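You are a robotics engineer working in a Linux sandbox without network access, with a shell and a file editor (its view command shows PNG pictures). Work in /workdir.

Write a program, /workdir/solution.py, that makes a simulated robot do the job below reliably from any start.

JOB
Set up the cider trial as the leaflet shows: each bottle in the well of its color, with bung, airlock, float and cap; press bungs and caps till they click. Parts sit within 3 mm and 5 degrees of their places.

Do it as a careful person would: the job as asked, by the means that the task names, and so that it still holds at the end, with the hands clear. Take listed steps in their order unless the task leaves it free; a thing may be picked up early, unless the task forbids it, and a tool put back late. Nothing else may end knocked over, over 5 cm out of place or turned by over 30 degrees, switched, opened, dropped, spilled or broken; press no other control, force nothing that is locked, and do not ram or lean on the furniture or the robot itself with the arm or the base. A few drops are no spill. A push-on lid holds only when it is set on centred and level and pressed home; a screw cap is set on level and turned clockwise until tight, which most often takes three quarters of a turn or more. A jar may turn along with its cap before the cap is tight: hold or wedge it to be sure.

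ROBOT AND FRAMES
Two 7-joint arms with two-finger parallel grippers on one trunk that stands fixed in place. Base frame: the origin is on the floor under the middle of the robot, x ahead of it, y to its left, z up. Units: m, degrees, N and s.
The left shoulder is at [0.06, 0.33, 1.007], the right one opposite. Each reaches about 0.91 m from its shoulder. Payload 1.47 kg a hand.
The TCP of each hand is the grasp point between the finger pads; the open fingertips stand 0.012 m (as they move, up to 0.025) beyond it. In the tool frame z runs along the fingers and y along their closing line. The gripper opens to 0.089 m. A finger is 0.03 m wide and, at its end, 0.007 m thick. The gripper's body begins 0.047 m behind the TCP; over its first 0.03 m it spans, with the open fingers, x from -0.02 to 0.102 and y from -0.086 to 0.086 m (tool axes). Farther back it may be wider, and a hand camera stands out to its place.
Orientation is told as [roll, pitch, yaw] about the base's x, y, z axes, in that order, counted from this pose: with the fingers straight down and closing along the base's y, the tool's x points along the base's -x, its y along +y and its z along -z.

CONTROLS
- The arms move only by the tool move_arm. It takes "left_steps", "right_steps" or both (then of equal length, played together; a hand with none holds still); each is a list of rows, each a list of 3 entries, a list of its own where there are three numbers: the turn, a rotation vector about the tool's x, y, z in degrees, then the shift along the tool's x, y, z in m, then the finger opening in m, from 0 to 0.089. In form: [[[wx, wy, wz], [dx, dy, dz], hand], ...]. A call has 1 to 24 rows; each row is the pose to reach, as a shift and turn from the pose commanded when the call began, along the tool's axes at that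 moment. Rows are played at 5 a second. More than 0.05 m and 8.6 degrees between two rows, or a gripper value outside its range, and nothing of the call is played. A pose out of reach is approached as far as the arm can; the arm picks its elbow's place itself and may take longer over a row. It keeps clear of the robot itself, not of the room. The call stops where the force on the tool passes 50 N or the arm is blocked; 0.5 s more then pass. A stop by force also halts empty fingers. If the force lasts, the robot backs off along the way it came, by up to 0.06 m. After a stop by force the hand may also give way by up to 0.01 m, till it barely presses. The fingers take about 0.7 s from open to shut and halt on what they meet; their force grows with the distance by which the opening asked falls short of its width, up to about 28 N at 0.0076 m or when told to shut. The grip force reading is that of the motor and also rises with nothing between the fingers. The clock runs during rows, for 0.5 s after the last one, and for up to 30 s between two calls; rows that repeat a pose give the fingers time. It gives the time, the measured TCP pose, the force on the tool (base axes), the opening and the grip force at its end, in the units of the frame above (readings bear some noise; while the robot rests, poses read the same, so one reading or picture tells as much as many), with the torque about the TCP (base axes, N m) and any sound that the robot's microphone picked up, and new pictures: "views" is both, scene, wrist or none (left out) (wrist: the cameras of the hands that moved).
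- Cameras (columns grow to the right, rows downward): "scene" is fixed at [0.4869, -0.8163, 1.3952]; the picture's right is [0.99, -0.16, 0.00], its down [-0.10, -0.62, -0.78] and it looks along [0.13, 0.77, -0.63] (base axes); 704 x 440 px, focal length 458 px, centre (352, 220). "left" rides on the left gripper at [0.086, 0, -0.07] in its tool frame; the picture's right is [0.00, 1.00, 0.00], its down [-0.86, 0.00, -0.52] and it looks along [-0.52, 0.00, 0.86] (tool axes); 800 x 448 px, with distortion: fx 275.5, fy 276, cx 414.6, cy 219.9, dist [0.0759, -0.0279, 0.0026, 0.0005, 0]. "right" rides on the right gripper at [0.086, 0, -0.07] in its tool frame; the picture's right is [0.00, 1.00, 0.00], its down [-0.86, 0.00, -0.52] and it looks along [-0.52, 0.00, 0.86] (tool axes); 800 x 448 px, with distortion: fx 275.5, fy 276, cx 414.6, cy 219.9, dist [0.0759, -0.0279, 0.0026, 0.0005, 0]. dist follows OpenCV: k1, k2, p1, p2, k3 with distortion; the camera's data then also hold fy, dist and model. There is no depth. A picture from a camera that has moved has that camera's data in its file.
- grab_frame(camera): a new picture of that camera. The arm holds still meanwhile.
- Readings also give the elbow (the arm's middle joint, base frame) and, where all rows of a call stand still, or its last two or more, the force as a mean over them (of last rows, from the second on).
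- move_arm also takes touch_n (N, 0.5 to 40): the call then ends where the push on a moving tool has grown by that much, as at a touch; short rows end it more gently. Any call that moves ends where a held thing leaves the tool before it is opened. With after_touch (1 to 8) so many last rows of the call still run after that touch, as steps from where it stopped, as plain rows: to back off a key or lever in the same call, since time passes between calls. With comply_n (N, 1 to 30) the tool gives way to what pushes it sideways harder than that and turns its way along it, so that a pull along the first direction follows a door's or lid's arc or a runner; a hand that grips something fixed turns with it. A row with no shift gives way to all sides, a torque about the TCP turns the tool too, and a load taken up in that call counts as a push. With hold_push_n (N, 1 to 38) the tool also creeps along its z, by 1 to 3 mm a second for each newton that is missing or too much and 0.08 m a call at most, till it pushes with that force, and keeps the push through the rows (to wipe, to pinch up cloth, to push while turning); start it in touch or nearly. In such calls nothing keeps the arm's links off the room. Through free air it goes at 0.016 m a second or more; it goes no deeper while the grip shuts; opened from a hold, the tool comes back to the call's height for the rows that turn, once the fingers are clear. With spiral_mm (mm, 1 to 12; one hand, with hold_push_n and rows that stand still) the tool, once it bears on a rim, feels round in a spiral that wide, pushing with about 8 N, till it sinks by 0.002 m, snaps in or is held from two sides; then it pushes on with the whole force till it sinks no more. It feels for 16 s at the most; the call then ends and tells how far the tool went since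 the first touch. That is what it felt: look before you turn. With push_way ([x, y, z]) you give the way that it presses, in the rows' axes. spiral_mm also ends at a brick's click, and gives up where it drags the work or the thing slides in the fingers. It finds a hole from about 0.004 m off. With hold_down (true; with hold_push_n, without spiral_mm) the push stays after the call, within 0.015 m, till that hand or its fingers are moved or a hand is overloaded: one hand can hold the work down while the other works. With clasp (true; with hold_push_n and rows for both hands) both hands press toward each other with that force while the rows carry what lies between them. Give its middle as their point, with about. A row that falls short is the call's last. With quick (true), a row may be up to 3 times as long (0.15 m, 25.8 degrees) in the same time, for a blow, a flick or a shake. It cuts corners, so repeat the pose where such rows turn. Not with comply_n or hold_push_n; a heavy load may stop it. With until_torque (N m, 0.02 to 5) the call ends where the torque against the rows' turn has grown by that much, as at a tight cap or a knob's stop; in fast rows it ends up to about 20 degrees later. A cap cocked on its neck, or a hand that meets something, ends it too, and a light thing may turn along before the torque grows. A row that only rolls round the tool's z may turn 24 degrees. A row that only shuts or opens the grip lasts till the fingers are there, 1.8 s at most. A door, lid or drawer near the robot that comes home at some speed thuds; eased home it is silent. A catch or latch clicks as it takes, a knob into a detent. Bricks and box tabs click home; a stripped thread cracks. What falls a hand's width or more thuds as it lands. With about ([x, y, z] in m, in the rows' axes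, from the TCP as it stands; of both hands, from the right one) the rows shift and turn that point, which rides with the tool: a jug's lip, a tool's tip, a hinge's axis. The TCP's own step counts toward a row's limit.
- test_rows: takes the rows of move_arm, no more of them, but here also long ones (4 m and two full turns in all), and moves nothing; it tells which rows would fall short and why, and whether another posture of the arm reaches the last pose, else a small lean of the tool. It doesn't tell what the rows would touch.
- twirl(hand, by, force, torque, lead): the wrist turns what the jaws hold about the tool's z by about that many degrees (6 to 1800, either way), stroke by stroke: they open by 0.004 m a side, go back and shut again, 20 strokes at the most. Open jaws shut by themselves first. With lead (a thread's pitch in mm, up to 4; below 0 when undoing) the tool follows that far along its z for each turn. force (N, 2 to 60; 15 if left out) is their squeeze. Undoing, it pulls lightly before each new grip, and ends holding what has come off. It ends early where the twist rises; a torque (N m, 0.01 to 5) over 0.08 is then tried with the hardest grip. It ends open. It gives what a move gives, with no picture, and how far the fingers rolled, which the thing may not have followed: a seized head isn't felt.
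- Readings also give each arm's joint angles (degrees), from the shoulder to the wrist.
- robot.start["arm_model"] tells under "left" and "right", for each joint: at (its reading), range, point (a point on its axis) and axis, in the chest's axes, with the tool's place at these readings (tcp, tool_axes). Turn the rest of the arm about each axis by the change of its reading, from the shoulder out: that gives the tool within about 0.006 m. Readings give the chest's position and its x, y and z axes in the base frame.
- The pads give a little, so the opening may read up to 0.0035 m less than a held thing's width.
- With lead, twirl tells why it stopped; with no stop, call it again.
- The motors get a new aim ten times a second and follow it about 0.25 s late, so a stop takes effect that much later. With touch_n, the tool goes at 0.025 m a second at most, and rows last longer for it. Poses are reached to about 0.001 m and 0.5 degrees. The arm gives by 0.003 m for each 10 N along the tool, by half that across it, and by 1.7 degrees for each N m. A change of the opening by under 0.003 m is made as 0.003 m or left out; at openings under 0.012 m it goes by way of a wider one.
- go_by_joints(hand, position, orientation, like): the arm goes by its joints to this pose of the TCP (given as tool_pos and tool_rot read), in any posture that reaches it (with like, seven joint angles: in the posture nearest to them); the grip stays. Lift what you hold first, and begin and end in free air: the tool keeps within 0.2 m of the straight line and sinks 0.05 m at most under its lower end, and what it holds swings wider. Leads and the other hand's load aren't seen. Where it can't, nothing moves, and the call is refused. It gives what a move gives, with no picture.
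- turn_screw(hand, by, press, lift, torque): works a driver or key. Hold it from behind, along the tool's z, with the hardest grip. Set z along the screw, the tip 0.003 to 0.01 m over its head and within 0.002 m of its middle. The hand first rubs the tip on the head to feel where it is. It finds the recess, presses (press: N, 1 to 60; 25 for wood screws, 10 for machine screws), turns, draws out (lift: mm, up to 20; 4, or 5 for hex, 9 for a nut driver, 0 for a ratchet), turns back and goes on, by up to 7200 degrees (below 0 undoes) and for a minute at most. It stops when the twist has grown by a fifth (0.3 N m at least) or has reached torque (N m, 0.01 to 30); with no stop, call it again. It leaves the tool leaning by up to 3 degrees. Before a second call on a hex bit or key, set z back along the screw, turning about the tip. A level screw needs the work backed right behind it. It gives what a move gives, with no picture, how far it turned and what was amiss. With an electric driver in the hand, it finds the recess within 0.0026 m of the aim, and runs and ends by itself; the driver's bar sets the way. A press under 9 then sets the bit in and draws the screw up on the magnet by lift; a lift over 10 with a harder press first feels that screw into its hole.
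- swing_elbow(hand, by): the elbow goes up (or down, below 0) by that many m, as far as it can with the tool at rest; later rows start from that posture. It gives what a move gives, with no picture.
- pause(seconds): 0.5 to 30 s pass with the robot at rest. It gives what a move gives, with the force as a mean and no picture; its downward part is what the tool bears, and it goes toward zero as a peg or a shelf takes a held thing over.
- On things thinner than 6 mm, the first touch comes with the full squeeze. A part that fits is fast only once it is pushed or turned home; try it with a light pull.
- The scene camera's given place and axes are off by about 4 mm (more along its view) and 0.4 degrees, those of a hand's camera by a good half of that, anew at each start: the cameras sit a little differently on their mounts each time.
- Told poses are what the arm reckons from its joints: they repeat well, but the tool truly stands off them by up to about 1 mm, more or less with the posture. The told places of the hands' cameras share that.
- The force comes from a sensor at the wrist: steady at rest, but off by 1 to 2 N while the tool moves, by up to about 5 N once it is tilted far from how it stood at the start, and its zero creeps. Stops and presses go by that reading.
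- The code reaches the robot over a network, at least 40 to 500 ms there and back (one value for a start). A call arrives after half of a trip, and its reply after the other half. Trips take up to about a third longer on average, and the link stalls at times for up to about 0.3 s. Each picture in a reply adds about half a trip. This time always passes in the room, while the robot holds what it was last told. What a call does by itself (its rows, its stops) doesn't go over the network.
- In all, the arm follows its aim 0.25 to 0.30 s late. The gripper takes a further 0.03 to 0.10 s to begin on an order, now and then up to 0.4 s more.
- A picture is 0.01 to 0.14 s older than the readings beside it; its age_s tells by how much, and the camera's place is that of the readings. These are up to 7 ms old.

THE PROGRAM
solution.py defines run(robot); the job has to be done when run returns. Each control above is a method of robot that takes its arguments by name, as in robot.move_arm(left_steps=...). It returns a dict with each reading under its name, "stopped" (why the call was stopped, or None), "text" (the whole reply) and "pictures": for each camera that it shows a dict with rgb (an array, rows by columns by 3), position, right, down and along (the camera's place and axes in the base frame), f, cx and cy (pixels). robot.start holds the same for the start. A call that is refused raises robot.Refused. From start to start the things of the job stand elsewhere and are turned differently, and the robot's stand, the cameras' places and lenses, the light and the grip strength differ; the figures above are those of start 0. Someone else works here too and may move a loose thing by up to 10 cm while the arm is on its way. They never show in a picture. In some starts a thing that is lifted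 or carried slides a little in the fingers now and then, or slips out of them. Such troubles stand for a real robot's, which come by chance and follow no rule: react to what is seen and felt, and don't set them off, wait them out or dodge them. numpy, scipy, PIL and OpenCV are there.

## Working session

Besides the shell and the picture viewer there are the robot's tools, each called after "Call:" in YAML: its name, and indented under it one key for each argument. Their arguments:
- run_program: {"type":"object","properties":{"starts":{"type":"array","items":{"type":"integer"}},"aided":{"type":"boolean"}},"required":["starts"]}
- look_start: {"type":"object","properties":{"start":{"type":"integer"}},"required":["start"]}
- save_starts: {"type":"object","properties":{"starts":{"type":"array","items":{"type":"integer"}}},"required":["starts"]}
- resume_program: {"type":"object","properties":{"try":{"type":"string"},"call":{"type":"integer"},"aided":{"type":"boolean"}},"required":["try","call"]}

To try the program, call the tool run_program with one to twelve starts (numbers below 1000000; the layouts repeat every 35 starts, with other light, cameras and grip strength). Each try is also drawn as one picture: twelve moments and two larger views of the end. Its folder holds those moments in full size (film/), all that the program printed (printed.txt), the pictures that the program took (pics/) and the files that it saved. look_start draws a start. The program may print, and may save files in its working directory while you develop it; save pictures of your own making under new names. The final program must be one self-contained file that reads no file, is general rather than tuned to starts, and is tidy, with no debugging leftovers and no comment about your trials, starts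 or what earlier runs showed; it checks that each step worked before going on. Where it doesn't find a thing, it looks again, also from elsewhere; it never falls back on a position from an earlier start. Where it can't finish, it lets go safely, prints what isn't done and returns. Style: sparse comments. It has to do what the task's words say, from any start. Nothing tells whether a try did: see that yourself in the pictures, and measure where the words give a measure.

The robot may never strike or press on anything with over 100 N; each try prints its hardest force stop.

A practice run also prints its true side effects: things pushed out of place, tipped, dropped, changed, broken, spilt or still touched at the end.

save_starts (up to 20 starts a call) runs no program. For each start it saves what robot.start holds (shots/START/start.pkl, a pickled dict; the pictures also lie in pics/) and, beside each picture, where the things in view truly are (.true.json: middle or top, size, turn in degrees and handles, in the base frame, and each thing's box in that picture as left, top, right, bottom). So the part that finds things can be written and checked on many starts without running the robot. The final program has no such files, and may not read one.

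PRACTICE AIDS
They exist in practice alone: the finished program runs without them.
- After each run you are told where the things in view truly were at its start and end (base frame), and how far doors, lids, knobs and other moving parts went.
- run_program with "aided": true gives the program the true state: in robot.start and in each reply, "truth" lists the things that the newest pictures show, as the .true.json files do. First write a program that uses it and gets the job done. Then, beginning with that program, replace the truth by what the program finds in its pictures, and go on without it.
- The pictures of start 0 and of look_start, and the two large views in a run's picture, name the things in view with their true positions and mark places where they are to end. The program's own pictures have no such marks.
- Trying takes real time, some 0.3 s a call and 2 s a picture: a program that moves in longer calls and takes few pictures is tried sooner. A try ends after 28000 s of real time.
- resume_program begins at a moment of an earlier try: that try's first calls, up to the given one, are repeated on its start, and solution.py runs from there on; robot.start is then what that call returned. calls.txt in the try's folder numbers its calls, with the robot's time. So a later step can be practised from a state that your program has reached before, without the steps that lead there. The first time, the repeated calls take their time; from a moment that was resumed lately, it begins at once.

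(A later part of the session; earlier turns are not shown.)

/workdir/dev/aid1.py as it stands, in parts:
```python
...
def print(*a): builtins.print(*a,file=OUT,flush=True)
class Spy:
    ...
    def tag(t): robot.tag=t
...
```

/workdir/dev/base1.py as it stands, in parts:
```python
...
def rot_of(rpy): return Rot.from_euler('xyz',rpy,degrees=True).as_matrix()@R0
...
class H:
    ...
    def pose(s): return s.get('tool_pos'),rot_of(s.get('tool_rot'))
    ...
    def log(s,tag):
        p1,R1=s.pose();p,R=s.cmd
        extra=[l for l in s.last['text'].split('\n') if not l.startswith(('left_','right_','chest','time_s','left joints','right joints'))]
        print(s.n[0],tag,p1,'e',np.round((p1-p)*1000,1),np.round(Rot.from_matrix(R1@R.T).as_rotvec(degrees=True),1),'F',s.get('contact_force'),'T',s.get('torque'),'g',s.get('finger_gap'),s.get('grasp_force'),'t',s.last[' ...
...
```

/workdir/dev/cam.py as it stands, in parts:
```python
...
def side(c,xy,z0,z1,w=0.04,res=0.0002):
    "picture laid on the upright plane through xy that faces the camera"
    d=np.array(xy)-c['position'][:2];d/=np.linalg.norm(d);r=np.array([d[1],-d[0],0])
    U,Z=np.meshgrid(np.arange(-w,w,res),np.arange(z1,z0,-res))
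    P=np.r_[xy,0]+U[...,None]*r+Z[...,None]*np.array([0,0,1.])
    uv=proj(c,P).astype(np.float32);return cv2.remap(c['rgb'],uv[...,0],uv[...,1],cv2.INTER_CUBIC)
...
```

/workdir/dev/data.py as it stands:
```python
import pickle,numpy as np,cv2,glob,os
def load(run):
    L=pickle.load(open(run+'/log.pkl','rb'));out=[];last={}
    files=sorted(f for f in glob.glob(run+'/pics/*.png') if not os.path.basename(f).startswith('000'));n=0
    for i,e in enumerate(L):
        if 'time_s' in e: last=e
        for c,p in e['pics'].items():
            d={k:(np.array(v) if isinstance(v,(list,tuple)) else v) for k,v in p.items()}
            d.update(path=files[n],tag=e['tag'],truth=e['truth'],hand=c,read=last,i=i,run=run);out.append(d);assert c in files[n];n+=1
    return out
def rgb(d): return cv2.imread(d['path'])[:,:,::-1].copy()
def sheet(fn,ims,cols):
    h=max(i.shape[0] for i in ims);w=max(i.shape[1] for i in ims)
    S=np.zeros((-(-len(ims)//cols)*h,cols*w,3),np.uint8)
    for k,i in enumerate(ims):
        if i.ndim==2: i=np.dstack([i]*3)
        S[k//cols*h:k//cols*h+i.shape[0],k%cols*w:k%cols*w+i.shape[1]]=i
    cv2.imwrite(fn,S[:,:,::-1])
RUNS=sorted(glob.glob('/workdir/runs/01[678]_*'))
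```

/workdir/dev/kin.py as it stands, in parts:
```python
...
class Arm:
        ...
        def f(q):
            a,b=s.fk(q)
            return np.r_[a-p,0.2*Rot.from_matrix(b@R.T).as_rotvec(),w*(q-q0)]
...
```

```bash
cd /workdir/dev; python3 - <<'E'
from data import *
from base1 import rot_of
np.set_printoptions(suppress=True,precision=2,linewidth=200)
for r in RUNS[7:12]:
    D=load(r);S=pickle.load(open('../shots/%s/start.pkl'%r.split('start')[1],'rb'))
    for c in('left','right'):
        d=S['pictures'][c];R=rot_of(S[c+'_tool_rot']);p=np.array(S[c+'_tool_pos']);s0=R.T@(np.array(d['position'])-p)*1000
        out=[]
        for tags in(('shut',),('nadir','target','pre')):
            A=[]
            for d in D:
                if d['hand']==c and d['tag'].split()[-1] in tags:
                    R=rot_of(d['read'][c+'_tool_rot']);p=np.array(d['read'][c+'_tool_pos']);A.append(R.T@(d['position']-p)*1000)
            out+=[np.mean(A,0),np.std(A,0)]
        print(r[-7:],c[0],s0,*out)
E
```

```text
start10 l [ 85.7    0.13 -69.7 ] [ 85.31  -0.28 -69.81] [0.18 0.15 0.09] [ 85.23  -0.28 -69.87] [0.24 0.17 0.16]
start10 r [ 86.3    0.38 -71.  ] [ 85.69  -0.43 -71.1 ] [0.16 0.2  0.13] [ 85.69  -0.42 -71.11] [0.22 0.16 0.23]
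start11 l [ 85.2  -0.5 -69.9] [ 85.43   0.16 -69.76] [0.09 0.14 0.19] [ 85.48   0.19 -69.77] [0.22 0.29 0.16]
start11 r [ 85.4   -0.25 -70.7 ] [ 86.36   0.27 -70.53] [0.2  0.21 0.18] [ 86.27   0.28 -70.55] [0.2  0.2  0.18]
start12 l [ 85.1  -0.3 -69.7] [ 85.61   0.22 -69.46] [0.1  0.15 0.19] [ 85.5    0.13 -69.52] [0.2  0.18 0.15]
start12 r [ 84.9  -0.2 -71.1] [ 86.86  -0.05 -70.46] [0.11 0.15 0.11] [ 86.75   0.04 -70.6 ] [0.14 0.23 0.14]
start13 l [ 86.1    0.22 -69.5 ] [ 85.06  -0.25 -69.75] [0.17 0.16 0.28] [ 85.05  -0.24 -69.8 ] [0.2  0.18 0.22]
start13 r [ 86.4   0.1 -71. ] [ 85.56  -0.41 -71.21] [0.14 0.2  0.18] [ 85.57  -0.39 -71.27] [0.22 0.22 0.22]
start14 l [ 86.    0.2 -69.4] [ 85.1   -0.04 -69.91] [0.18 0.16 0.15] [ 85.02  -0.02 -69.81] [0.22 0.19 0.17]
start14 r [ 86.42  -0.45 -71.05] [ 85.58   0.34 -71.32] [0.17 0.2  0.18] [ 85.46   0.16 -71.38] [0.24 0.24 0.2 ]
```

```bash
cd /workdir/dev; cat > v1.py <<'E'
import itertools

import cv2
import numpy as np
from scipy.spatial.transform import Rotation

UP = np.array([0.0, 0.0, 1.0])
FLIP = np.diag([-1.0, 1.0, -1.0])


def unit(v):
    return v / np.linalg.norm(v, axis=-1, keepdims=True)


def turn(vector):
    return Rotation.from_rotvec(vector).as_matrix()


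def heading(azimuth):
    return np.array([np.cos(np.radians(azimuth)), np.sin(np.radians(azimuth)), 0.0])


def aim(azimuth, tilt):
    """Tool axes with the fingers leaning toward the azimuth and the camera on that side."""
    out, t = heading(azimuth), np.radians(tilt)
    z = out * np.sin(t) - UP * np.cos(t)
    x = out * np.cos(t) + UP * np.sin(t)
    return np.column_stack([x, np.cross(z, x), z])


def fingertip(gap):
    return 0.055 * np.cos(np.arcsin((gap / 2 - 0.009) / 0.055)) - 0.030


def box(xs, ys, zs):
    return np.array(list(itertools.product(xs, ys, zs)))


def sample(image, uv):
    flat = np.float32(uv).reshape(-1, 2)
    rows = -(-len(flat) // 1024)
    grid = np.resize(flat, (rows, 1024, 2))
    out = cv2.remap(image, grid, None, cv2.INTER_LINEAR, borderMode=cv2.BORDER_REPLICATE)
    return out.reshape(rows * 1024, -1)[:len(flat)].reshape(uv.shape[:-1] + image.shape[2:])


class View:
    """A hand camera's picture, with the camera's pose corrected for its mount."""

    def __init__(self, picture, tcp, tool, gap, mount, gains):
        self.lens = picture
        self.tcp, self.tool, self.gap = tcp, tool, gap
        self.told = np.array([picture["right"], picture["down"], picture["along"]], float)
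        self.place(mount)
        self.rgb = cv2.GaussianBlur(np.float32(picture["rgb"]), (0, 0), 0.7) * np.float32(gains)
        self.size = np.array(self.rgb.shape[1::-1])
        self.cache = {}

    def place(self, mount):
        self.eye = np.array(self.lens["position"]) + mount[:3] @ self.told
        self.axes = turn(mount[3:]) @ self.told

    def project(self, points):
        q = (points - self.eye) @ self.axes.T
        depth = np.maximum(q[..., 2], 0.01)
        x, y = np.clip(q[..., 0] / depth, -1.7, 1.7), np.clip(q[..., 1] / depth, -1.2, 1.2)
        k1, k2, p1, p2, k3 = self.lens["dist"]
        r = x * x + y * y
        g = 1 + r * (k1 + r * (k2 + r * k3))
        u = x * g + 2 * p1 * x * y + p2 * (r + 2 * x * x)
        v = y * g + 2 * p2 * x * y + p1 * (r + 2 * y * y)
        return np.stack([self.lens["f"] * u + self.lens["cx"], self.lens["fy"] * v + self.lens["cy"]], -1)
E
cat > ev.py <<'E'
from data import *
from v1 import *
np.set_printoptions(suppress=True,precision=2,linewidth=200)
def mk(d,mount=np.zeros(6),gains=np.ones(3)):
    c=d['hand'];r=d['read'];p=dict(d);p['rgb']=rgb(d)
    return View(p,np.array(r[c+'_tool_pos']),Rotation.from_euler('xyz',r[c+'_tool_rot'],degrees=True).as_matrix()@FLIP,r[c+'_finger_gap'],mount,gains)
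E
python3 - <<'E'
from ev import *
ims=[]
for r in RUNS[7:10]:
  D=load(r)
  for c in('left','right'):
    V=[mk(d) for d in D if d['hand']==c and d['tag'].split()[-1] in('nadir','over','block')]
    m=np.percentile([v.rgb for v in V],80,axis=0)
    v=V[3];g=v.gap;s=5
    im=(255*(m[255:385,235:325]/255)**.5).astype(np.uint8);im=cv2.resize(im,None,fx=s,fy=s,interpolation=cv2.INTER_CUBIC)
    for sy in(-1,1):
        P=box([-.015,.015],[sy*g/2,sy*(g/2+.007)],[fingertip(g),fingertip(g)-.03])
        uv=(v.project(v.tcp+P@v.tool.T)-[235,255]+.5)*s-.5
        for i in range(8):
            for b in(1,2,4):
                if not i&b: cv2.line(im,tuple(map(int,uv[i])),tuple(map(int,uv[i|b])),(255,0,255),1)
    ims.append(im)
sheet('/tmp/a.png',ims[:3],3)
E
```

```text
(no output)
```

View /tmp/a.png

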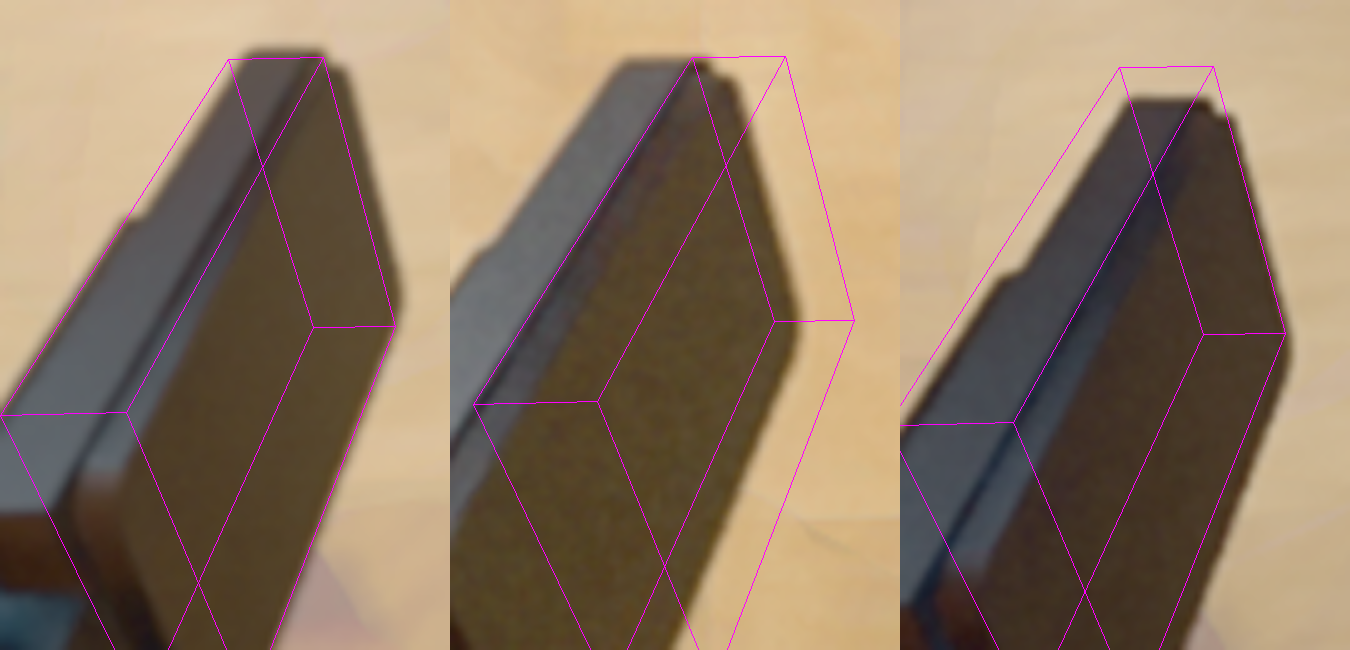

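```bash
cd /workdir/dev; cat > col.py <<'E'
from ev import *
import collections
from PIL import Image,ImageDraw
C=collections.defaultdict(list);WB=[]
def ring(r,n=12): a=np.arange(n)*2*np.pi/n;return np.c_[r*np.cos(a),r*np.sin(a),0*a]
def add(k,v,P,w):
    uv=v.project(P);ok=(uv>5).all(1)&(uv[:,0]<795)&(uv[:,1]<260)
    if ok.any(): C[k].append(sample(v.rgb,uv[ok])/w)
for r in RUNS:
    D=load(r);W={}
    for c in('left','right'):
        d=[d for d in D if d['hand']==c and d['tag']=='over'][1];v=mk(d)
        X,Y=np.meshgrid(np.arange(.55,.85,.01),np.arange(-.25,.2,.01));P=np.stack([X,Y,X*0+.74],-1).reshape(-1,3)
        px=sample(v.rgb,v.project(P));px=px[(px[:,0]>1.3*px[:,2])&(px[:,0]>50)];W[c]=np.median(px,0);WB.append(W[c])
    for d in D:
        t=d['tag'].split()
        if t[-1] not in('over','block','nadir','placed','target'): continue
        if t[-1] in('placed','target') and d['i']%3: continue
        v=mk(d);w=W[d['hand']]/np.array([190,145,85.])
        for o in d['truth']:
            c=np.array([*o['centre'][:2],o['foot_top_z'][1]]);n=o['name']
            if o['tilt']>3 or np.linalg.norm(c-v.eye)>.42: continue
            tow=unit((v.eye-c)*[1,1,0]);obl=np.linalg.norm((v.eye-c)[:2])/(v.eye-c)[2]
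            if n=='rubber bung' and (c[2]<.8 or t[0]=='bung') and t[0]!='bottle' and c[2]<.91: add('bung',v,c+ring(.011),w)
            if n=='dust cap' and d['hand']=='right' and obl<.5: add('cap',v,c+ring(.008),w)
            if n=='airlock float' and d['hand']=='right' and c[2]<.8 and obl<.5: add('float',v,c+ring(.005),w)
            if n=='airlock' and c[2]<.84 and obl>.4 and t[0] in('over','block'): add('airlock',v,c-np.outer([.01,.02],UP),w)
            if 'bottle' in n and t[0] in('over','block') and obl>.7 and d['hand']=='right':
                add(n[:3]+'label',v,c+tow*.029-np.outer([.069,.097],UP),w);add('cider',v,c-np.outer([.043,.05],UP),w)
            if 'block' in n and t[0]in('over','block'):
                u=heading(o['yaw']);f=np.cross(u,UP)
                add('block',v,c+np.outer([-.0425,.0425],u)-f*.025,w)
                for k,nm in zip((-1,0,1),('red','yel','gre')): add(nm+'strip',v,(c+k*.085*u+f*.039)[None],w)
                add('wood',v,c-UP*.035+f*.09+np.outer([-.05,0,.05],u),w)
            if n=='dust cap' and d['hand']=='right' and obl<.5 and c[2]<.8: add('board',v,(c+[.045,0.02,-.012])[None],w)
WB=np.array(WB);print('wood',WB.min(0),np.median(WB,0),WB.max(0));l=np.log(WB/WB[:,1:2]);print(l.min(0),l.max(0))
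for k,a in C.items():
    a=np.concatenate(a);l=np.log((a+6)/(a[:,1:2]+6))
    print('%-9s'%k,len(a),'max',np.percentile(a.max(1),[3,50,97]).round(),'lnR/G',np.percentile(l[:,0],[3,15,50,85,97]),'lnB/G',np.percentile(l[:,2],[3,15,50,85,97]))
E
python3 col.py
```

```text
wood [137.89 110.27  72.37] [181.43 143.3   91.86] [238.2  190.48 127.69]
[ 0.14  0.   -0.55] [ 0.29  0.   -0.34]
bung      2485 max [175. 219. 253.] lnR/G [0.59 0.68 0.7  0.71 0.73] lnB/G [-2.08 -1.98 -1.76 -1.39 -1.18]
block     151 max [121. 136. 153.] lnR/G [-0.05 -0.03 -0.01  0.01  0.02] lnB/G [-0.19 -0.17 -0.14 -0.12 -0.1 ]
redstrip  52 max [157. 174. 205.] lnR/G [0.7  0.9  1.3  1.65 1.77] lnB/G [-1.4  -1.22 -0.76 -0.36 -0.24]
yelstrip  34 max [196. 220. 235.] lnR/G [0.21 0.23 0.25 0.27 0.28] lnB/G [-2.83 -2.35 -1.81 -1.31 -0.98]
grestrip  40 max [111. 122. 138.] lnR/G [-1.52 -1.35 -1.   -0.73 -0.37] lnB/G [-1.73 -1.54 -1.39 -0.99 -0.54]
wood      52 max [170. 187. 199.] lnR/G [0.25 0.26 0.27 0.28 0.3 ] lnB/G [-0.64 -0.56 -0.52 -0.5  -0.48]
airlock   53 max [ 98. 144. 181.] lnR/G [-0.2  -0.14 -0.04  0.02  0.06] lnB/G [-0.22 -0.17 -0.11 -0.05  0.02]
float     1633 max [196. 223. 257.] lnR/G [0.03 0.04 0.06 0.08 0.09] lnB/G [-0.17 -0.15 -0.12 -0.11 -0.09]
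board     141 max [ 62.  82. 150.] lnR/G [0.   0.02 0.05 0.14 0.24] lnB/G [-0.5  -0.21 -0.06 -0.02  0.02]
cap       1644 max [119. 140. 159.] lnR/G [-1.78 -1.64 -1.39 -1.11 -0.91] lnB/G [0.5  0.54 0.57 0.59 0.62]
yellabel  6 max [102. 147. 206.] lnR/G [0.24 0.25 0.31 0.38 0.4 ] lnB/G [-2.49 -2.41 -2.25 -1.95 -1.88]
redlabel  1 max [118. 118. 118.] lnR/G [2.05 2.05 2.05 2.05 2.05] lnB/G [-0.65 -0.65 -0.65 -0.65 -0.65]/workdir/dev/v1.py:12: RuntimeWarning: invalid value encountered in divide
  return v / np.linalg.norm(v, axis=-1, keepdims=True)
```

```bash
cd /workdir/dev; cat >> v1.py <<'E'

    def inside(self, uv):
        """True where the picture shows the room rather than the hand."""
        if "open" not in self.cache:
            mask = np.zeros(self.size[::-1], np.uint8)
            mask[3:-40, 3:-3] = 1
            tip, inner = fingertip(self.gap), self.gap / 2 - 0.0005
            for side, (outer, near, far) in itertools.product((-1, 1), FINGER_PARTS):
                corners = box([-0.017, 0.017], [side * inner, side * (inner + outer)], [tip - near, tip - far])
                hull = cv2.convexHull(np.int32(self.project(self.tcp + corners @ self.tool.T).round()))
                cv2.fillConvexPoly(mask, hull, 0)
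            self.cache["open"] = np.float32(mask)
        return sample(self.cache["open"], uv) > 0.9

    def shows(self, what):
        """How much each pixel looks like the named thing, from 0 to 1."""
        if what not in self.cache:
            red, green, blue = np.moveaxis(np.log(self.rgb + 6), 2, 0)
            self.cache[what] = np.float32(LOOKS[what](red - green, blue - green, self.rgb.max(2)))
        return self.cache[what]

    def shades(self):
        if "shades" not in self.cache:
            self.cache["shades"] = np.sqrt(self.rgb + 10) / 6
        return self.cache["shades"]


def ramp(value, low, high):
    return np.clip((value - low) / (high - low), 0, 1)


LOOKS = {
    "finger": lambda r, b, v: ramp(v, 170, 30),
    "bung": lambda r, b, v: ramp(r, 0.3, 0.55) * ramp(r, 1.6, 1.25) * ramp(b, -0.5, -0.9) * ramp(v, 50, 100),
    "cap": lambda r, b, v: ramp(b - r, 0.4, 1.1) * ramp(b, 0.1, 0.35),
    "float": lambda r, b, v: ramp(np.hypot(r, b), 0.35, 0.15) * ramp(v, 100, 180),
    "airlock": lambda r, b, v: ramp(b - r, -0.45, -0.05) * ramp(b - r, 0.8, 0.5) * ramp(v, 80, 125),
    "bottle": lambda r, b, v: ramp(np.maximum(-b, np.abs(r)), 0.7, 1.1) * ramp(b, 0.2, 0.0),
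    "block": lambda r, b, v: ramp(np.hypot(r + 0.05, b), 0.35, 0.18) * ramp(v, 70, 105),
}
FINGER_PARTS = ((0.009, -0.001, 0.018), (0.012, 0.012, 0.04), (0.04, 0.04, 0.07))


def rings(*circles):
    """Points on circles about the z axis, each given by its radius and its depth below the top."""
    a = np.linspace(0, 2 * np.pi, 48, endpoint=False)
    return np.concatenate([np.c_[r * np.cos(a), r * np.sin(a), -depth + 0 * a] for r, depth in circles])


def outline(pieces, locate, solid):
    """Model points along the outlines of convex pieces, with their outward normals in the picture."""
    found, hulls = [], []
    for points in pieces:
        uv = locate(points)
        order = cv2.convexHull(np.float32(uv), returnPoints=False).ravel()
        order = np.r_[order, order[0]]
        steps = np.diff(uv[order], axis=0)
        along = np.r_[0, np.cumsum(np.linalg.norm(steps, axis=1))]
        at = np.linspace(0, along[-1], int(np.clip(along[-1] / 2.5, 24, 160)), endpoint=False)
        normals = unit(steps[:, ::-1] * [1, -1] + 1e-12)
        hulls.append((uv[order[:-1]], normals))
        found.append((np.stack([np.interp(at, along, c) for c in points[order].T], 1),
                      normals[np.searchsorted(along, at, "right") - 1]))
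    for i, j in itertools.permutations(range(len(pieces) * solid), 2):
        corners, normals = hulls[j]
        clear = ((locate(found[i][0])[:, None] - corners) * normals).sum(2).max(1) > 0.5
        found[i] = (found[i][0][clear], found[i][1][clear])
    return np.concatenate([f[0] for f in found]), np.concatenate([f[1] for f in found])


def edge_profiles(image, uv, normals, reach):
    """Edge strength across an outline: a fall outward in a plain image, any change in a colour one."""
    offsets = np.arange(-reach - 1, reach + 1.1, 0.5)
    across = uv[:, None] + offsets[:, None] * normals[:, None]
    side = (normals[:, ::-1] * [1, -1])[:, None]
    values = sum(sample(image, across + k * side) for k in (-1, 0, 1)) / 3
    fall = values[:, :-4] - values[:, 4:]
    return np.linalg.norm(fall, axis=2) if fall.ndim == 3 else np.maximum(fall, 0)


def fit(sights, x, spread, search=0.0):
    """Moves a model onto the edges in several pictures.

    A sight is (image, trace, locate): trace(x) gives outline points and normals, locate(x, points) their
    pixels. The first two parameters are also searched that far. Returns x and the share of outline on an edge.
    """
    start, x = np.array(x, float), np.array(x, float)
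    spread = np.array(spread, float)
    for width in ([None] if search else []) + [2.5, 1.5, 1.0, 1.0]:
        slopes, parts = [], []
        for image, trace, locate in sights:
            points, normals = trace(x)
            if len(points):
                uv = locate(x, points)
                moved = [locate(x + step, points) - uv for step in np.diag(spread) * 0.01]
                slopes.append(np.einsum("knd,nd->nk", moved, normals) * 100)
                parts.append((image, uv, normals))
        if sum(map(len, slopes)) < 20:
            return x, 0.0
        slopes = np.concatenate(slopes)
        reach = 2 * width if width else np.ceil(search * np.abs(slopes[:, :2] / spread[:2]).sum(1).max()) + 1
        strength = np.concatenate([edge_profiles(*part, reach) for part in parts])
        rows, offsets = np.arange(len(strength)), np.arange(-reach, reach + 0.1, 0.5)
        if width is None:
            grid = np.linspace(-search, search, int(np.clip(1.5 * reach, 9, 45)))
            shifts = np.array(list(itertools.product(grid, grid)))
            columns = np.rint(2 * (reach + (shifts / spread[:2]) @ slopes[:, :2].T)).astype(int)
            x[:2] += shifts[np.minimum(strength, 0.3)[rows, columns].mean(1).argmax()]
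            start = x.copy()
            continue
        peak = (strength * np.exp(-0.5 * (offsets / (1.5 * width)) ** 2))[:, 1:-1].argmax(1) + 1
        before, best, after = (strength[rows, peak + k] for k in (-1, 0, 1))
        miss = offsets[peak] + 0.5 * np.clip((after - before) / np.maximum(4 * best - 2 * (before + after), 1e-6), -1, 1)
        step = np.zeros(len(x))
        for _ in range(4):
            weight = ramp(best, 0.03, 0.2) / (1 + ((miss - slopes @ step) / (0.5 * width)) ** 2) ** 2
            weighted = slopes.T * weight
            step = np.linalg.solve(weighted @ slopes + np.eye(len(x)), weighted @ miss + (start - x) / spread)
        x += step * spread
    return x, float(np.mean(ramp(best, 0.03, 0.1) * (np.abs(miss - slopes @ step) < 1.0)))


FE = np.array([0.0, 0.0, 0.0, 0.0, 0.0])
def finger_sight(view):
    tip, inner = fingertip(view.gap), view.gap / 2
    edges = (([-0.010, inner, tip + FE[0]], [0.010, inner, tip + FE[0]], [0, -1, 1]),
             ([-0.015 + FE[1], inner, tip - 0.005], [-0.015 + FE[1], inner, tip - 0.028], [-1, -1, 0]),
             ([0.015, inner + 0.003, tip + FE[2]], [0.015, inner + 0.006, tip + FE[2]], [0, 0, 1]),
             ([0.015, inner + 0.007 + FE[3], tip - 0.002], [0.015, inner + 0.007 + FE[3], tip - 0.009], [0, 1, 0]))

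    def locate(mount, points):
        view.place(mount)
        return view.project(view.tcp + points @ view.tool.T)

    def trace(mount):
        points, normals = [], []
        for side, (a, b, outward) in itertools.product((-1, 1), edges):
            line = np.linspace(a, b, 10) * [1, side, 1]
            ends = locate(mount, np.array([line[0], line[-1], line[0] + np.array(outward) * [0.001, 0.001 * side, 0.001]]))
            normal = unit((ends[1] - ends[0])[::-1] * [1, -1])
            points.append(line)
            normals.append([normal * np.sign(normal @ (ends[2] - ends[0]))] * len(line))
        return np.concatenate(points), np.concatenate(normals)

    return view.shows("finger"), trace, locate


def calibrate(views):
    """The camera's offset from its told place, from where it sees the open fingers."""
    sights = [finger_sight(view) for view in views]
    spread = [0.003, 0.003, 0.005, 0.0015, 0.0015, 0.003]
    return max((fit(sights, [0, 0, depth, 0, 0, 0], spread, 0.007) for depth in (-0.008, 0, 0.008)), key=lambda f: f[1])


def part_sight(view, image, pieces, solid, pose):
    def locate(x, points):
        origin, axes = pose(x)
        return view.project(origin + points @ axes.T)

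    def trace(x):
        points, normals = outline(pieces, lambda p: locate(x, p), solid)
        uv = locate(x, points)
        seen = view.inside(uv - 2 * normals) & view.inside(uv + 2 * normals)
        return points[seen], normals[seen]

    return image, trace, locate
E
cat >> ev.py <<'E'
WOOD=np.array([180,143,93.])
def gains_of(D,c):
    d=[d for d in D if d['hand']==c and d['tag']=='over'][1];v=mk(d)
    X,Y=np.meshgrid(np.arange(.55,.85,.01),np.arange(-.25,.2,.01));P=np.stack([X,Y,X*0+.74],-1).reshape(-1,3)
    px=sample(v.rgb,v.project(P));px=px[(px[:,0]>1.3*px[:,2])&(px[:,0]>50)];return WOOD/np.median(px,0)
def top(o): return np.array([*o['centre'][:2],o['foot_top_z'][1]])
E
cat > cal.py <<'E'
from ev import *
import v1,time
CAL={};R=[]
for r in RUNS:
    D=load(r)
    for c in('left','right'):
        g=gains_of(D,c);V=[mk(d,gains=g) for d in D if d['hand']==c and d['tag'] in('over','block')]
        t=time.time();m,q=calibrate(V);CAL[r,c]=(m,g)
        res=[]
        for v in V:
            im,trace,loc=finger_sight(v);P,n=trace(m);S=edge_profiles(im,loc(m,P),n,3);o=np.arange(-3,3.1,.5)
            S=S.reshape(8,10,-1).mean(1)**4;res.append((S*o).sum(1)/(S.sum(1)+1e-9))
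        res=np.median(res,0);R.append(res)
        print(r[-7:],c[0],m*1000,'%.2f'%q,res,'%.1fs'%(time.time()-t))
print(np.mean(R,0),np.std(R,0));M=np.array([v[0] for v in CAL.values()])*1000;print(M.mean(0),M.std(0))
pickle.dump(CAL,open('/tmp/cal.pkl','wb'))
E
python3 cal.py | tail -14
```

```text
start16 l [ 1.55  1.37  4.55 -0.06  0.23  2.34] 0.75 [ 0.57 -0.24 -0.02  0.81  0.01 -0.7  -0.35  1.49] 0.1s
start16 r [-2.45  1.15  3.14  0.1   0.21  1.18] 0.66 [ 0.19 -0.69 -0.1   1.3   0.96  0.1  -0.1   0.78] 0.1s
start17 l [ 0.4  -1.64  6.72  0.03  0.24  1.9 ] 0.59 [ 1.35 -0.37 -0.    0.12  1.72  0.51  0.01  0.09] 0.1s
start17 r [-0.83  1.98 -3.07  0.04 -0.12 -1.78] 0.83 [ 0.19 -0.25 -0.2   0.24  0.61 -0.13 -0.06  0.01] 0.1s
start18 l [ 1.21  1.44  0.36  0.03 -0.11 -0.05] 0.76 [ 0.39 -0.24 -0.34 -0.01  1.01 -0.08 -0.32  0.06] 0.1s
start18 r [-1.73  0.83  1.85  0.02  0.02 -0.75] 0.87 [ 1.15 -0.22 -0.2   0.75  1.06 -0.02  0.01  0.44] 0.1s
start19 l [-2.43 -0.03  1.09  0.07 -0.01  1.1 ] 0.66 [ 0.51 -0.29  0.07  0.85  1.25  0.3  -0.    0.37] 0.1s
start19 r [ 0.24 -0.59  6.02  0.2   0.14  2.89] 0.82 [ 1.34  0.27  0.23  0.17  1.07  0.19 -0.01  0.16] 0.1s
_start8 l [ 1.88 -1.03  3.1   0.28 -0.11 -1.43] 0.85 [ 1.03  0.26 -0.01  0.31  1.3   0.19  0.14  0.32] 0.1s
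_start8 r [0.45 1.63 1.63 0.13 0.12 1.4 ] 0.82 [ 0.2  -0.52 -0.23  1.08  0.88  0.15 -0.04  0.15] 0.1s
_start9 l [1.26 1.97 1.64 0.04 0.03 0.57] 0.65 [ 0.4  -0.06 -0.69  1.54  0.43 -0.5  -0.18  1.17] 0.1s
_start9 r [-0.07 -0.47  1.59  0.   -0.14 -0.69] 0.84 [ 0.74 -0.13 -0.76  0.14  0.19 -0.62 -0.25  1.14] 0.1s
[ 0.64 -0.12 -0.17  0.46  0.76 -0.08 -0.25  0.62] [0.43 0.65 0.26 0.78 0.48 0.46 0.39 0.51]
[-0.05 -0.28  2.43  0.08 -0.    0.1 ] [1.38 1.46 3.81 0.07 0.14 1.77]
```

```bash
cd /workdir/dev; cat > cal2.py <<'E'
from ev import *
import v1
CAL=pickle.load(open('/tmp/cal.pkl','rb'));BA={};R=[]
SH={'rubber bung':('bung',[rings((.018,0),(.018,.012)),rings((.0135,.012),(.0104,.028))]),'dust cap':('cap',[rings((.0195,0),(.0195,.012))]),'airlock float':('float',[rings((.01275,0),(.01275,.042))])}
for r in RUNS:
    D=load(r)
    for c in('left','right'):
        m0,g=CAL[r,c];S=[];V=[]
        for d in D:
            t=d['tag'].split()[-1]
            if d['hand']!=c or t not in('over','block','nadir','pre','pressed'): continue
            v=mk(d,m0,g);v.lens=dict(v.lens)
            if t in('over','block'): V.append(v)
            for o in d['truth']:
                if o['name'] not in SH or o['tilt']>1: continue
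                k,pieces=SH[o['name']];p=top(o)
                if p[2]>.8 and (k=='float' or t!='pressed' or k!=d['tag'].split()[0]): continue
                if p[2]>.8 and k=='bung': pieces=pieces[:1]
                if np.linalg.norm(p-v.eye)>.45 or not v.inside(v.project(p)): continue
                def mkS(v=v,p=p,pieces=pieces,k=k):
                    def locate(x,P): v.place(x[:6]);v.lens['f']=275.5*(1+x[6]);v.lens['fy']=276*(1+x[6]);return v.project(p+P)
                    P,n=outline(pieces,lambda P:locate(np.r_[m0,0],P),True);uv=locate(np.r_[m0,0],P);ok=v.inside(uv+2*n)&v.inside(uv-2*n);ok[::2]=False
                    return v.shows(k),lambda x:(P[ok],n[ok]),locate
                S.append(mkS())
        sp=[.003,.003,.005,.005,.005,.005,.01]
        x,q=fit(S,np.r_[m0,0],sp);x,q=fit(S,x,sp);BA[r,c]=x
        print(r[-7:],c[0],len(S),x*1000,'%.2f'%q,m0[[0,1,2,5]]*1000)
M=np.array(list(BA.values()))*1000;print(M.mean(0),M.std(0));pickle.dump(BA,open('/tmp/ba.pkl','wb'))
E
time python3 cal2.py | tail -18
```

```text
start13 r 78 [-2.11  2.07  7.23 -3.89  1.77  4.53  0.94] 0.71 [-1.48  1.3   9.67  0.21]
start14 l 41 [-1.78 -1.56 -2.5  -0.99 -1.94  2.99 -5.35] 0.82 [-1.94 -2.14 -0.1   1.77]
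start14 r 73 [-2.48 -0.56  1.79  0.51 -6.98  6.31  3.35] 0.70 [-0.27 -0.46  6.01  0.55]
start15 l 30 [ 0.56  1.03  0.76 -4.36 -1.36  4.02 -0.18] 0.66 [-0.48 -0.64  3.5   1.16]
start15 r 87 [ 0.01 -0.83 -0.17 -3.25 -2.95  1.62  1.03] 0.71 [-0.12 -1.85  3.09  1.62]
start16 l 39 [ 0.49  1.32  1.65  0.86 -3.18  4.94 -1.17] 0.75 [1.55 1.37 4.55 2.34]
start16 r 70 [-2.37  1.86 -3.54 -3.14 -1.39  2.28 10.4 ] 0.70 [-2.45  1.15  3.14  1.18]
start17 l 30 [ 1.22 -0.83  3.11 -2.3   2.53  0.99 -1.01] 0.89 [ 0.4  -1.64  6.72  1.9 ]
start17 r 76 [ 0.16  2.18 -4.21 -1.66 -0.6  -2.64 -4.68] 0.50 [-0.83  1.98 -3.07 -1.78]
start18 l 26 [ 0.94  2.6  -1.89 -0.04 -1.06  2.51 -5.16] 0.72 [ 1.21  1.44  0.36 -0.05]
start18 r 82 [-1.74  0.9  -0.62  2.37 -1.18 -1.59 -1.6 ] 0.75 [-1.73  0.83  1.85 -0.75]
start19 l 29 [-2.28  0.7  -2.25 -0.33 -0.01  0.74 -0.33] 0.87 [-2.43 -0.03  1.09  1.1 ]
start19 r 81 [ 0.31  0.55  2.   -2.59  0.88  2.76  4.63] 0.72 [ 0.24 -0.59  6.02  2.89]
_start8 l 33 [ 1.88 -0.58 -0.43  1.07 -0.27 -0.64  3.01] 0.91 [ 1.88 -1.03  3.1  -1.43]
_start8 r 78 [ 0.39  2.58 -2.28 -2.62 -1.58  1.26  8.78] 0.68 [0.45 1.63 1.63 1.4 ]
_start9 l 33 [ 0.19  2.84 -0.86 -2.02 -5.14 -0.2  -0.63] 0.89 [1.26 1.97 1.64 0.57]
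_start9 r 56 [-0.36  0.82  0.08 -1.77 -0.12 -2.72 -0.44] 0.64 [-0.07 -0.47  1.59 -0.69]
[-0.32  0.23 -0.42  0.33 -1.69  0.94  0.04] [1.31 1.53 3.84 3.31 2.58 2.88 4.79]
real	0m35.131s
user	0m34.412s
sys	0m0.493s
```

```bash
cd /workdir/dev; cat > cal3.py <<'E'
from ev import *
import v1
CAL=pickle.load(open('/tmp/cal.pkl','rb'));BA=pickle.load(open('/tmp/ba.pkl','rb'))
VS={}
for r in RUNS:
    D=load(r)
    for c in('left','right'):
        VS[r,c]=[mk(d,BA[r,c][:6],CAL[r,c][1]) for d in D if d['hand']==c and d['tag'] in('over','block')]
        for v in VS[r,c]: v.shows('finger');del v.rgb
def resid(k,m,f=0):
    res=[]
    for v in VS[k]:
        v.lens['f']=275.5*(1+f);v.lens['fy']=276*(1+f)
        im,trace,loc=finger_sight(v);P,n=trace(m);S=edge_profiles(im,loc(m,P),n,5);o=np.arange(-5,5.1,.5)
        S=S.reshape(16,5,-1).mean(1)**6;res.append((S*o).sum(1)/(S.sum(1)+1e-12))
        v.lens['f']=275.5;v.lens['fy']=276
    return np.median(res,0)
def jac():
    v=VS[list(VS)[0]][0];im,trace,loc=finger_sight(v);P,n=trace(np.zeros(6));u=loc(np.zeros(6),P);J=[]
    for i in range(4):
        v1.FE[i]+=.001;im,t2,_=finger_sight(v);J.append(((loc(np.zeros(6),t2(np.zeros(6))[0])-u)*n).sum(1).reshape(16,5).mean(1));v1.FE[i]-=.001
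    return np.array(J).T
J=jac()
for it in range(2):
    R=np.array([resid(k,BA[k][:6],BA[k][6]) for k in VS]);print(np.median(R,0),'\n',R.std(0))
    v1.FE[:4]+=np.linalg.lstsq(J,np.median(R,0),rcond=None)[0]*.001;print('FE',v1.FE*1000)
out=[];R=[]
for k in VS:
    m,q=calibrate(VS[k]);CAL[k]=(m,CAL[k][1]);R.append(resid(k,m))
    b=BA[k];p=np.array([0,0.02,0.12])
    out.append(np.r_[1000*((turn(m[3:])@(p-m[:3]))-(turn(b[3:6])@(p-b[:3]))/[1,1,1+b[6]]),q])
out=np.array(out);print(out.mean(0),out.std(0),out[:,3].min());print(np.mean(R,0),'\n',np.std(R,0))
pickle.dump(CAL,open('/tmp/cal.pkl','wb'))
E
time python3 cal3.py | tail -18
```

```text
[-2.93 -3.04 -1.21 -1.17 -3.01 -2.97  1.77  2.18 -2.84 -2.93 -1.05 -0.92 -3.03 -2.87  1.84  2.06] 
 [1.48 1.59 1.52 1.71 0.93 0.92 1.62 1.66 1.43 1.47 1.41 1.54 0.99 0.97 1.42 1.44]
FE [-2.24  0.98 -1.7   0.83  0.  ]
[-0.12 -0.11 -0.2  -0.07 -0.   -0.02 -0.04  0.18  0.1   0.16 -0.02  0.15  0.07  0.04  0.06  0.09] 
 [1.67 1.8  1.55 1.75 0.94 0.92 1.73 1.84 1.51 1.68 1.41 1.55 0.92 0.96 1.49 1.58]
FE [-2.23  1.01 -1.69  0.86  0.  ]
[-0.04 -0.03 -0.03  0.82] [0.58 0.36 0.74 0.09] 0.6069275140762329
[ 0.07  0.2  -0.11  0.06 -0.03 -0.01 -0.01  0.15  0.16  0.14 -0.01  0.07 -0.1  -0.09  0.13  0.22] 
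 [0.39 0.42 0.26 0.24 0.18 0.22 0.26 0.29 0.3  0.27 0.3  0.37 0.23 0.22 0.35 0.37]
real	0m6.706s
user	0m6.716s
sys	0m0.190s
```

```bash
cd /workdir/dev; python3 - <<'E'
s=open('v1.py').read()
a=s.index('FE = np');b=s.index('    def locate(mount, points):')
s=s[:a]+'''def finger_sight(view):
    tip, inner = fingertip(view.gap), view.gap / 2
    edges = (([-0.010, inner, tip - 0.0022], [0.010, inner, tip - 0.0022], [0, -1, 1]),
             ([-0.014, inner, tip - 0.007], [-0.014, inner, tip - 0.028], [-1, -1, 0]),
             ([0.015, inner + 0.003, tip - 0.0017], [0.015, inner + 0.006, tip - 0.0017], [0, 0, 1]),
             ([0.015, inner + 0.0079, tip - 0.003], [0.015, inner + 0.0079, tip - 0.010], [0, 1, 0]))

'''+s[b:]
open('v1.py','w').write(s)
E
cat >> ev.py <<'E'
def getcal():
    if not os.path.exists('/workdir/dev/cal.pkl'):
        C={}
        for r in RUNS:
            D=load(r)
            for c in('left','right'):
                g=gains_of(D,c);C[r,c]=(calibrate([mk(d,gains=g) for d in D if d['hand']==c and d['tag'] in('over','block')])[0],g)
        pickle.dump(C,open('/workdir/dev/cal.pkl','wb'))
    return pickle.load(open('/workdir/dev/cal.pkl','rb'))
CAL=getcal()
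def view(d): return mk(d,*CAL[d['run'],d['hand']])
NAME={'bottle':'bottle','bung':'rubber bung','airlock':'airlock','float':'airlock float','cap':'dust cap'}
def things(d,kind): return [t for t in d['truth'] if t['name'].endswith(NAME[kind])]
def closest(d,kind,p): return min(things(d,kind),key=lambda t:np.linalg.norm(top(t)[:len(p)]-p))
def crop(v,p,w=50,s=4,marks=()):
    u=v.project(p).round().astype(int);im=cv2.getRectSubPix(np.clip(v.lens['rgb']*1.,0,255).astype(np.uint8),(2*w+1,2*w+1),(float(u[0]),float(u[1])))
    im=cv2.resize(im,None,fx=s,fy=s,interpolation=cv2.INTER_CUBIC)
    for P in marks:
        for q in (v.project(P)-u+w+.5)*s-.5: cv2.circle(im,(int(round(q[0])),int(round(q[1]))),1,(255,0,255),-1)
    return im
E
python3 - <<'E'
from ev import *
ims=[]
for r in (RUNS[3],RUNS[9],RUNS[12]):
    D=load(r)
    for tag,k,w in(('bottle nadir',0,45),('bottle pre',1,60),('bottle shut',1,80),('bung target',1,50),('bottle placed',2,50)):
        d=[d for d in D if d['tag']==tag][k];v=view(d);o=closest(d,'bottle',(v.eye if tag[-4:] not in('shut',' pre') else v.tcp)[:2]);p=top(o)
        ims.append(crop(v,p-[0,0,.02],w,160/w,[p+rings((.017,0),(.025,.043),(.029,.063))[::4]]))
sheet('/tmp/a.png',ims,5)
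E
```

```text
(no output)
```

View /tmp/a.png

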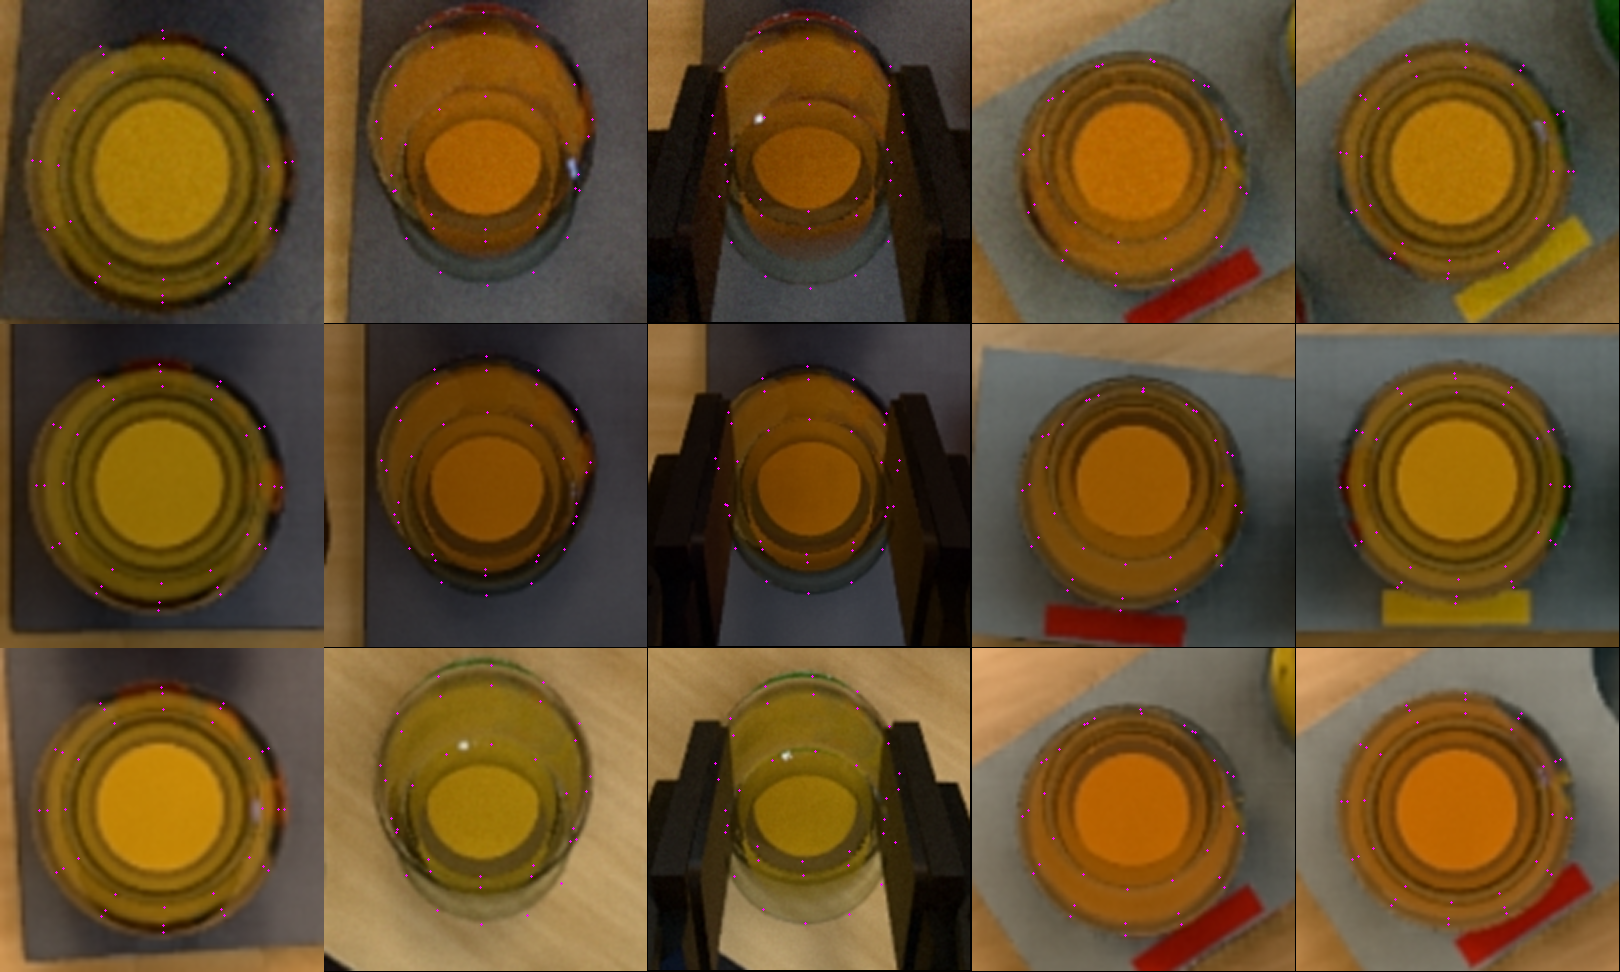

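```bash
cd /workdir/dev; cat > rz.py <<'E'
from ev import *
rs=np.arange(.003,.034,.00025);zs=np.arange(-.004,.09,.001);a=np.arange(0,360,10.)
ims=[]
for kind,tags in(('bottle',('bottle nadir','bottle pre','bottle shut','bung target','bottle placed')),('airlock',('airlock nadir','airlock pre','airlock shut','float target','airlock placed'))):
    A=np.zeros((2,len(zs),len(rs)));N=A+1e-9
    for r in RUNS[::2]:
        for d in load(r):
            if d['tag'] not in tags: continue
            v=view(d);o=closest(d,kind,(v.eye if d['tag'][-4:] not in('shut',' pre') else v.tcp)[:2]);p=top(o)
            if o['tilt']>0: continue
            to=(v.eye-p)[:2];a0=np.degrees(np.arctan2(to[1],to[0]));h=np.array([heading(a0+x) for x in a])
            P=p+rs[None,:,None,None]*h-zs[:,None,None,None]*UP
            u0,u1=v.project(P-h*.00035),v.project(P+h*.00035);S=v.shades()
            e=np.linalg.norm(sample(S,u0)-sample(S,u1),axis=-1)/np.linalg.norm(u1-u0,axis=-1);ok=v.inside(u1)
            e=np.minimum(e,.08)*ok;near=np.cos(np.radians(a))>0
            for j,m in enumerate((near,~near)): A[j]+=e[...,m].sum(-1);N[j]+=ok[...,m].sum(-1)
    for j in range(2):
        M=A[j]/N[j];im=cv2.applyColorMap(np.uint8(np.clip(M/M.max()*255,0,255)),cv2.COLORMAP_TURBO)[:,:,::-1]
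        im=cv2.resize(im,None,fx=3,fy=6,interpolation=cv2.INTER_NEAREST)
        for rr in range(5,34,5): x=int((rr/1000-rs[0])/.00025*3)+1;im[::6,x]=255;cv2.putText(im,str(rr),(x+2,12),0,.4,(255,255,255))
        for zz in range(0,90,10): y=int((zz/1000-zs[0])/.001*6)+3;im[y,::6]=255;cv2.putText(im,str(zz),(0,y-2),0,.4,(255,255,255))
        ims.append(im)
sheet('/tmp/a.png',ims,4)
E
time python3 rz.py
```

```text
/workdir/dev/rz.py:14: RuntimeWarning: invalid value encountered in divide
  e=np.linalg.norm(sample(S,u0)-sample(S,u1),axis=-1)/np.linalg.norm(u1-u0,axis=-1);ok=v.inside(u1)
/workdir/dev/rz.py:18: RuntimeWarning: invalid value encountered in cast
  M=A[j]/N[j];im=cv2.applyColorMap(np.uint8(np.clip(M/M.max()*255,0,255)),cv2.COLORMAP_TURBO)[:,:,::-1]

real	0m18.474s
user	0m19.188s
sys	0m0.375s
```

View /tmp/a.png

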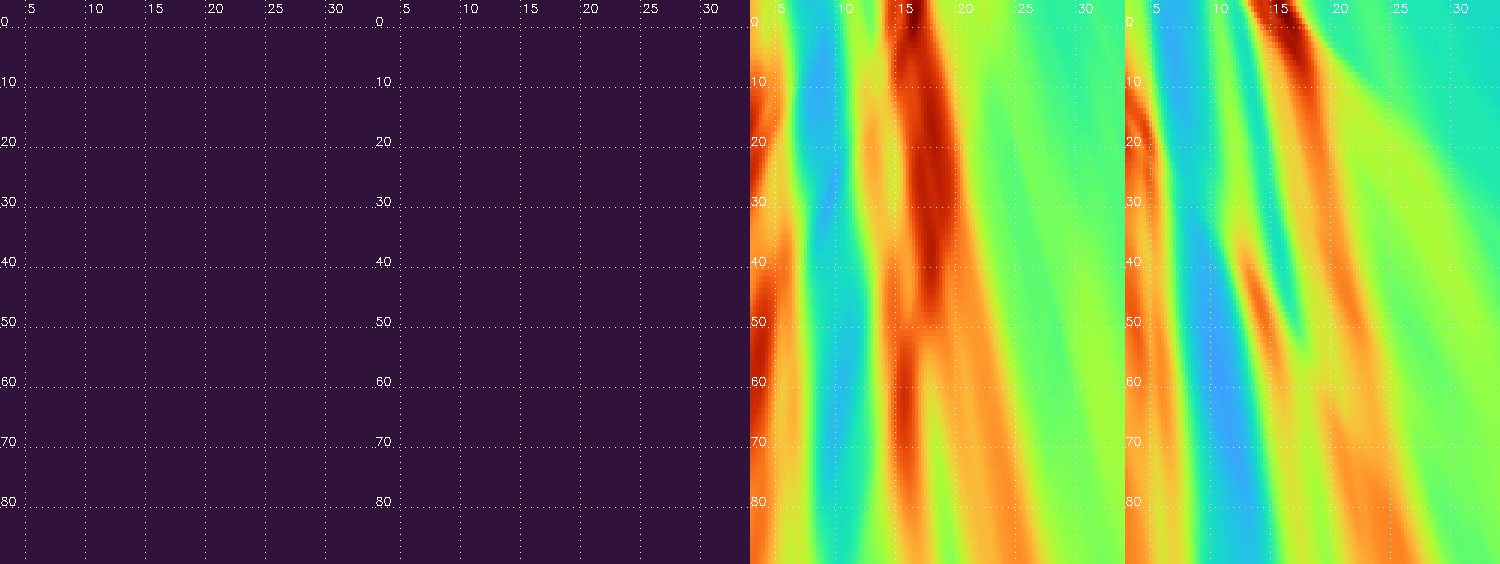

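```bash
cd /workdir/dev; sed -i 's|/np.linalg.norm(u1-u0,axis=-1);|/(np.linalg.norm(u1-u0,axis=-1)+1e-6);|; s|,(.airlock.,(.airlock nadir.*):$|,):|; s/sheet(.\/tmp\/a.png.,ims,4)/sheet("\/tmp\/a.png",ims,2)/' rz.py; python3 rz.py
```

```text
(no output)
```

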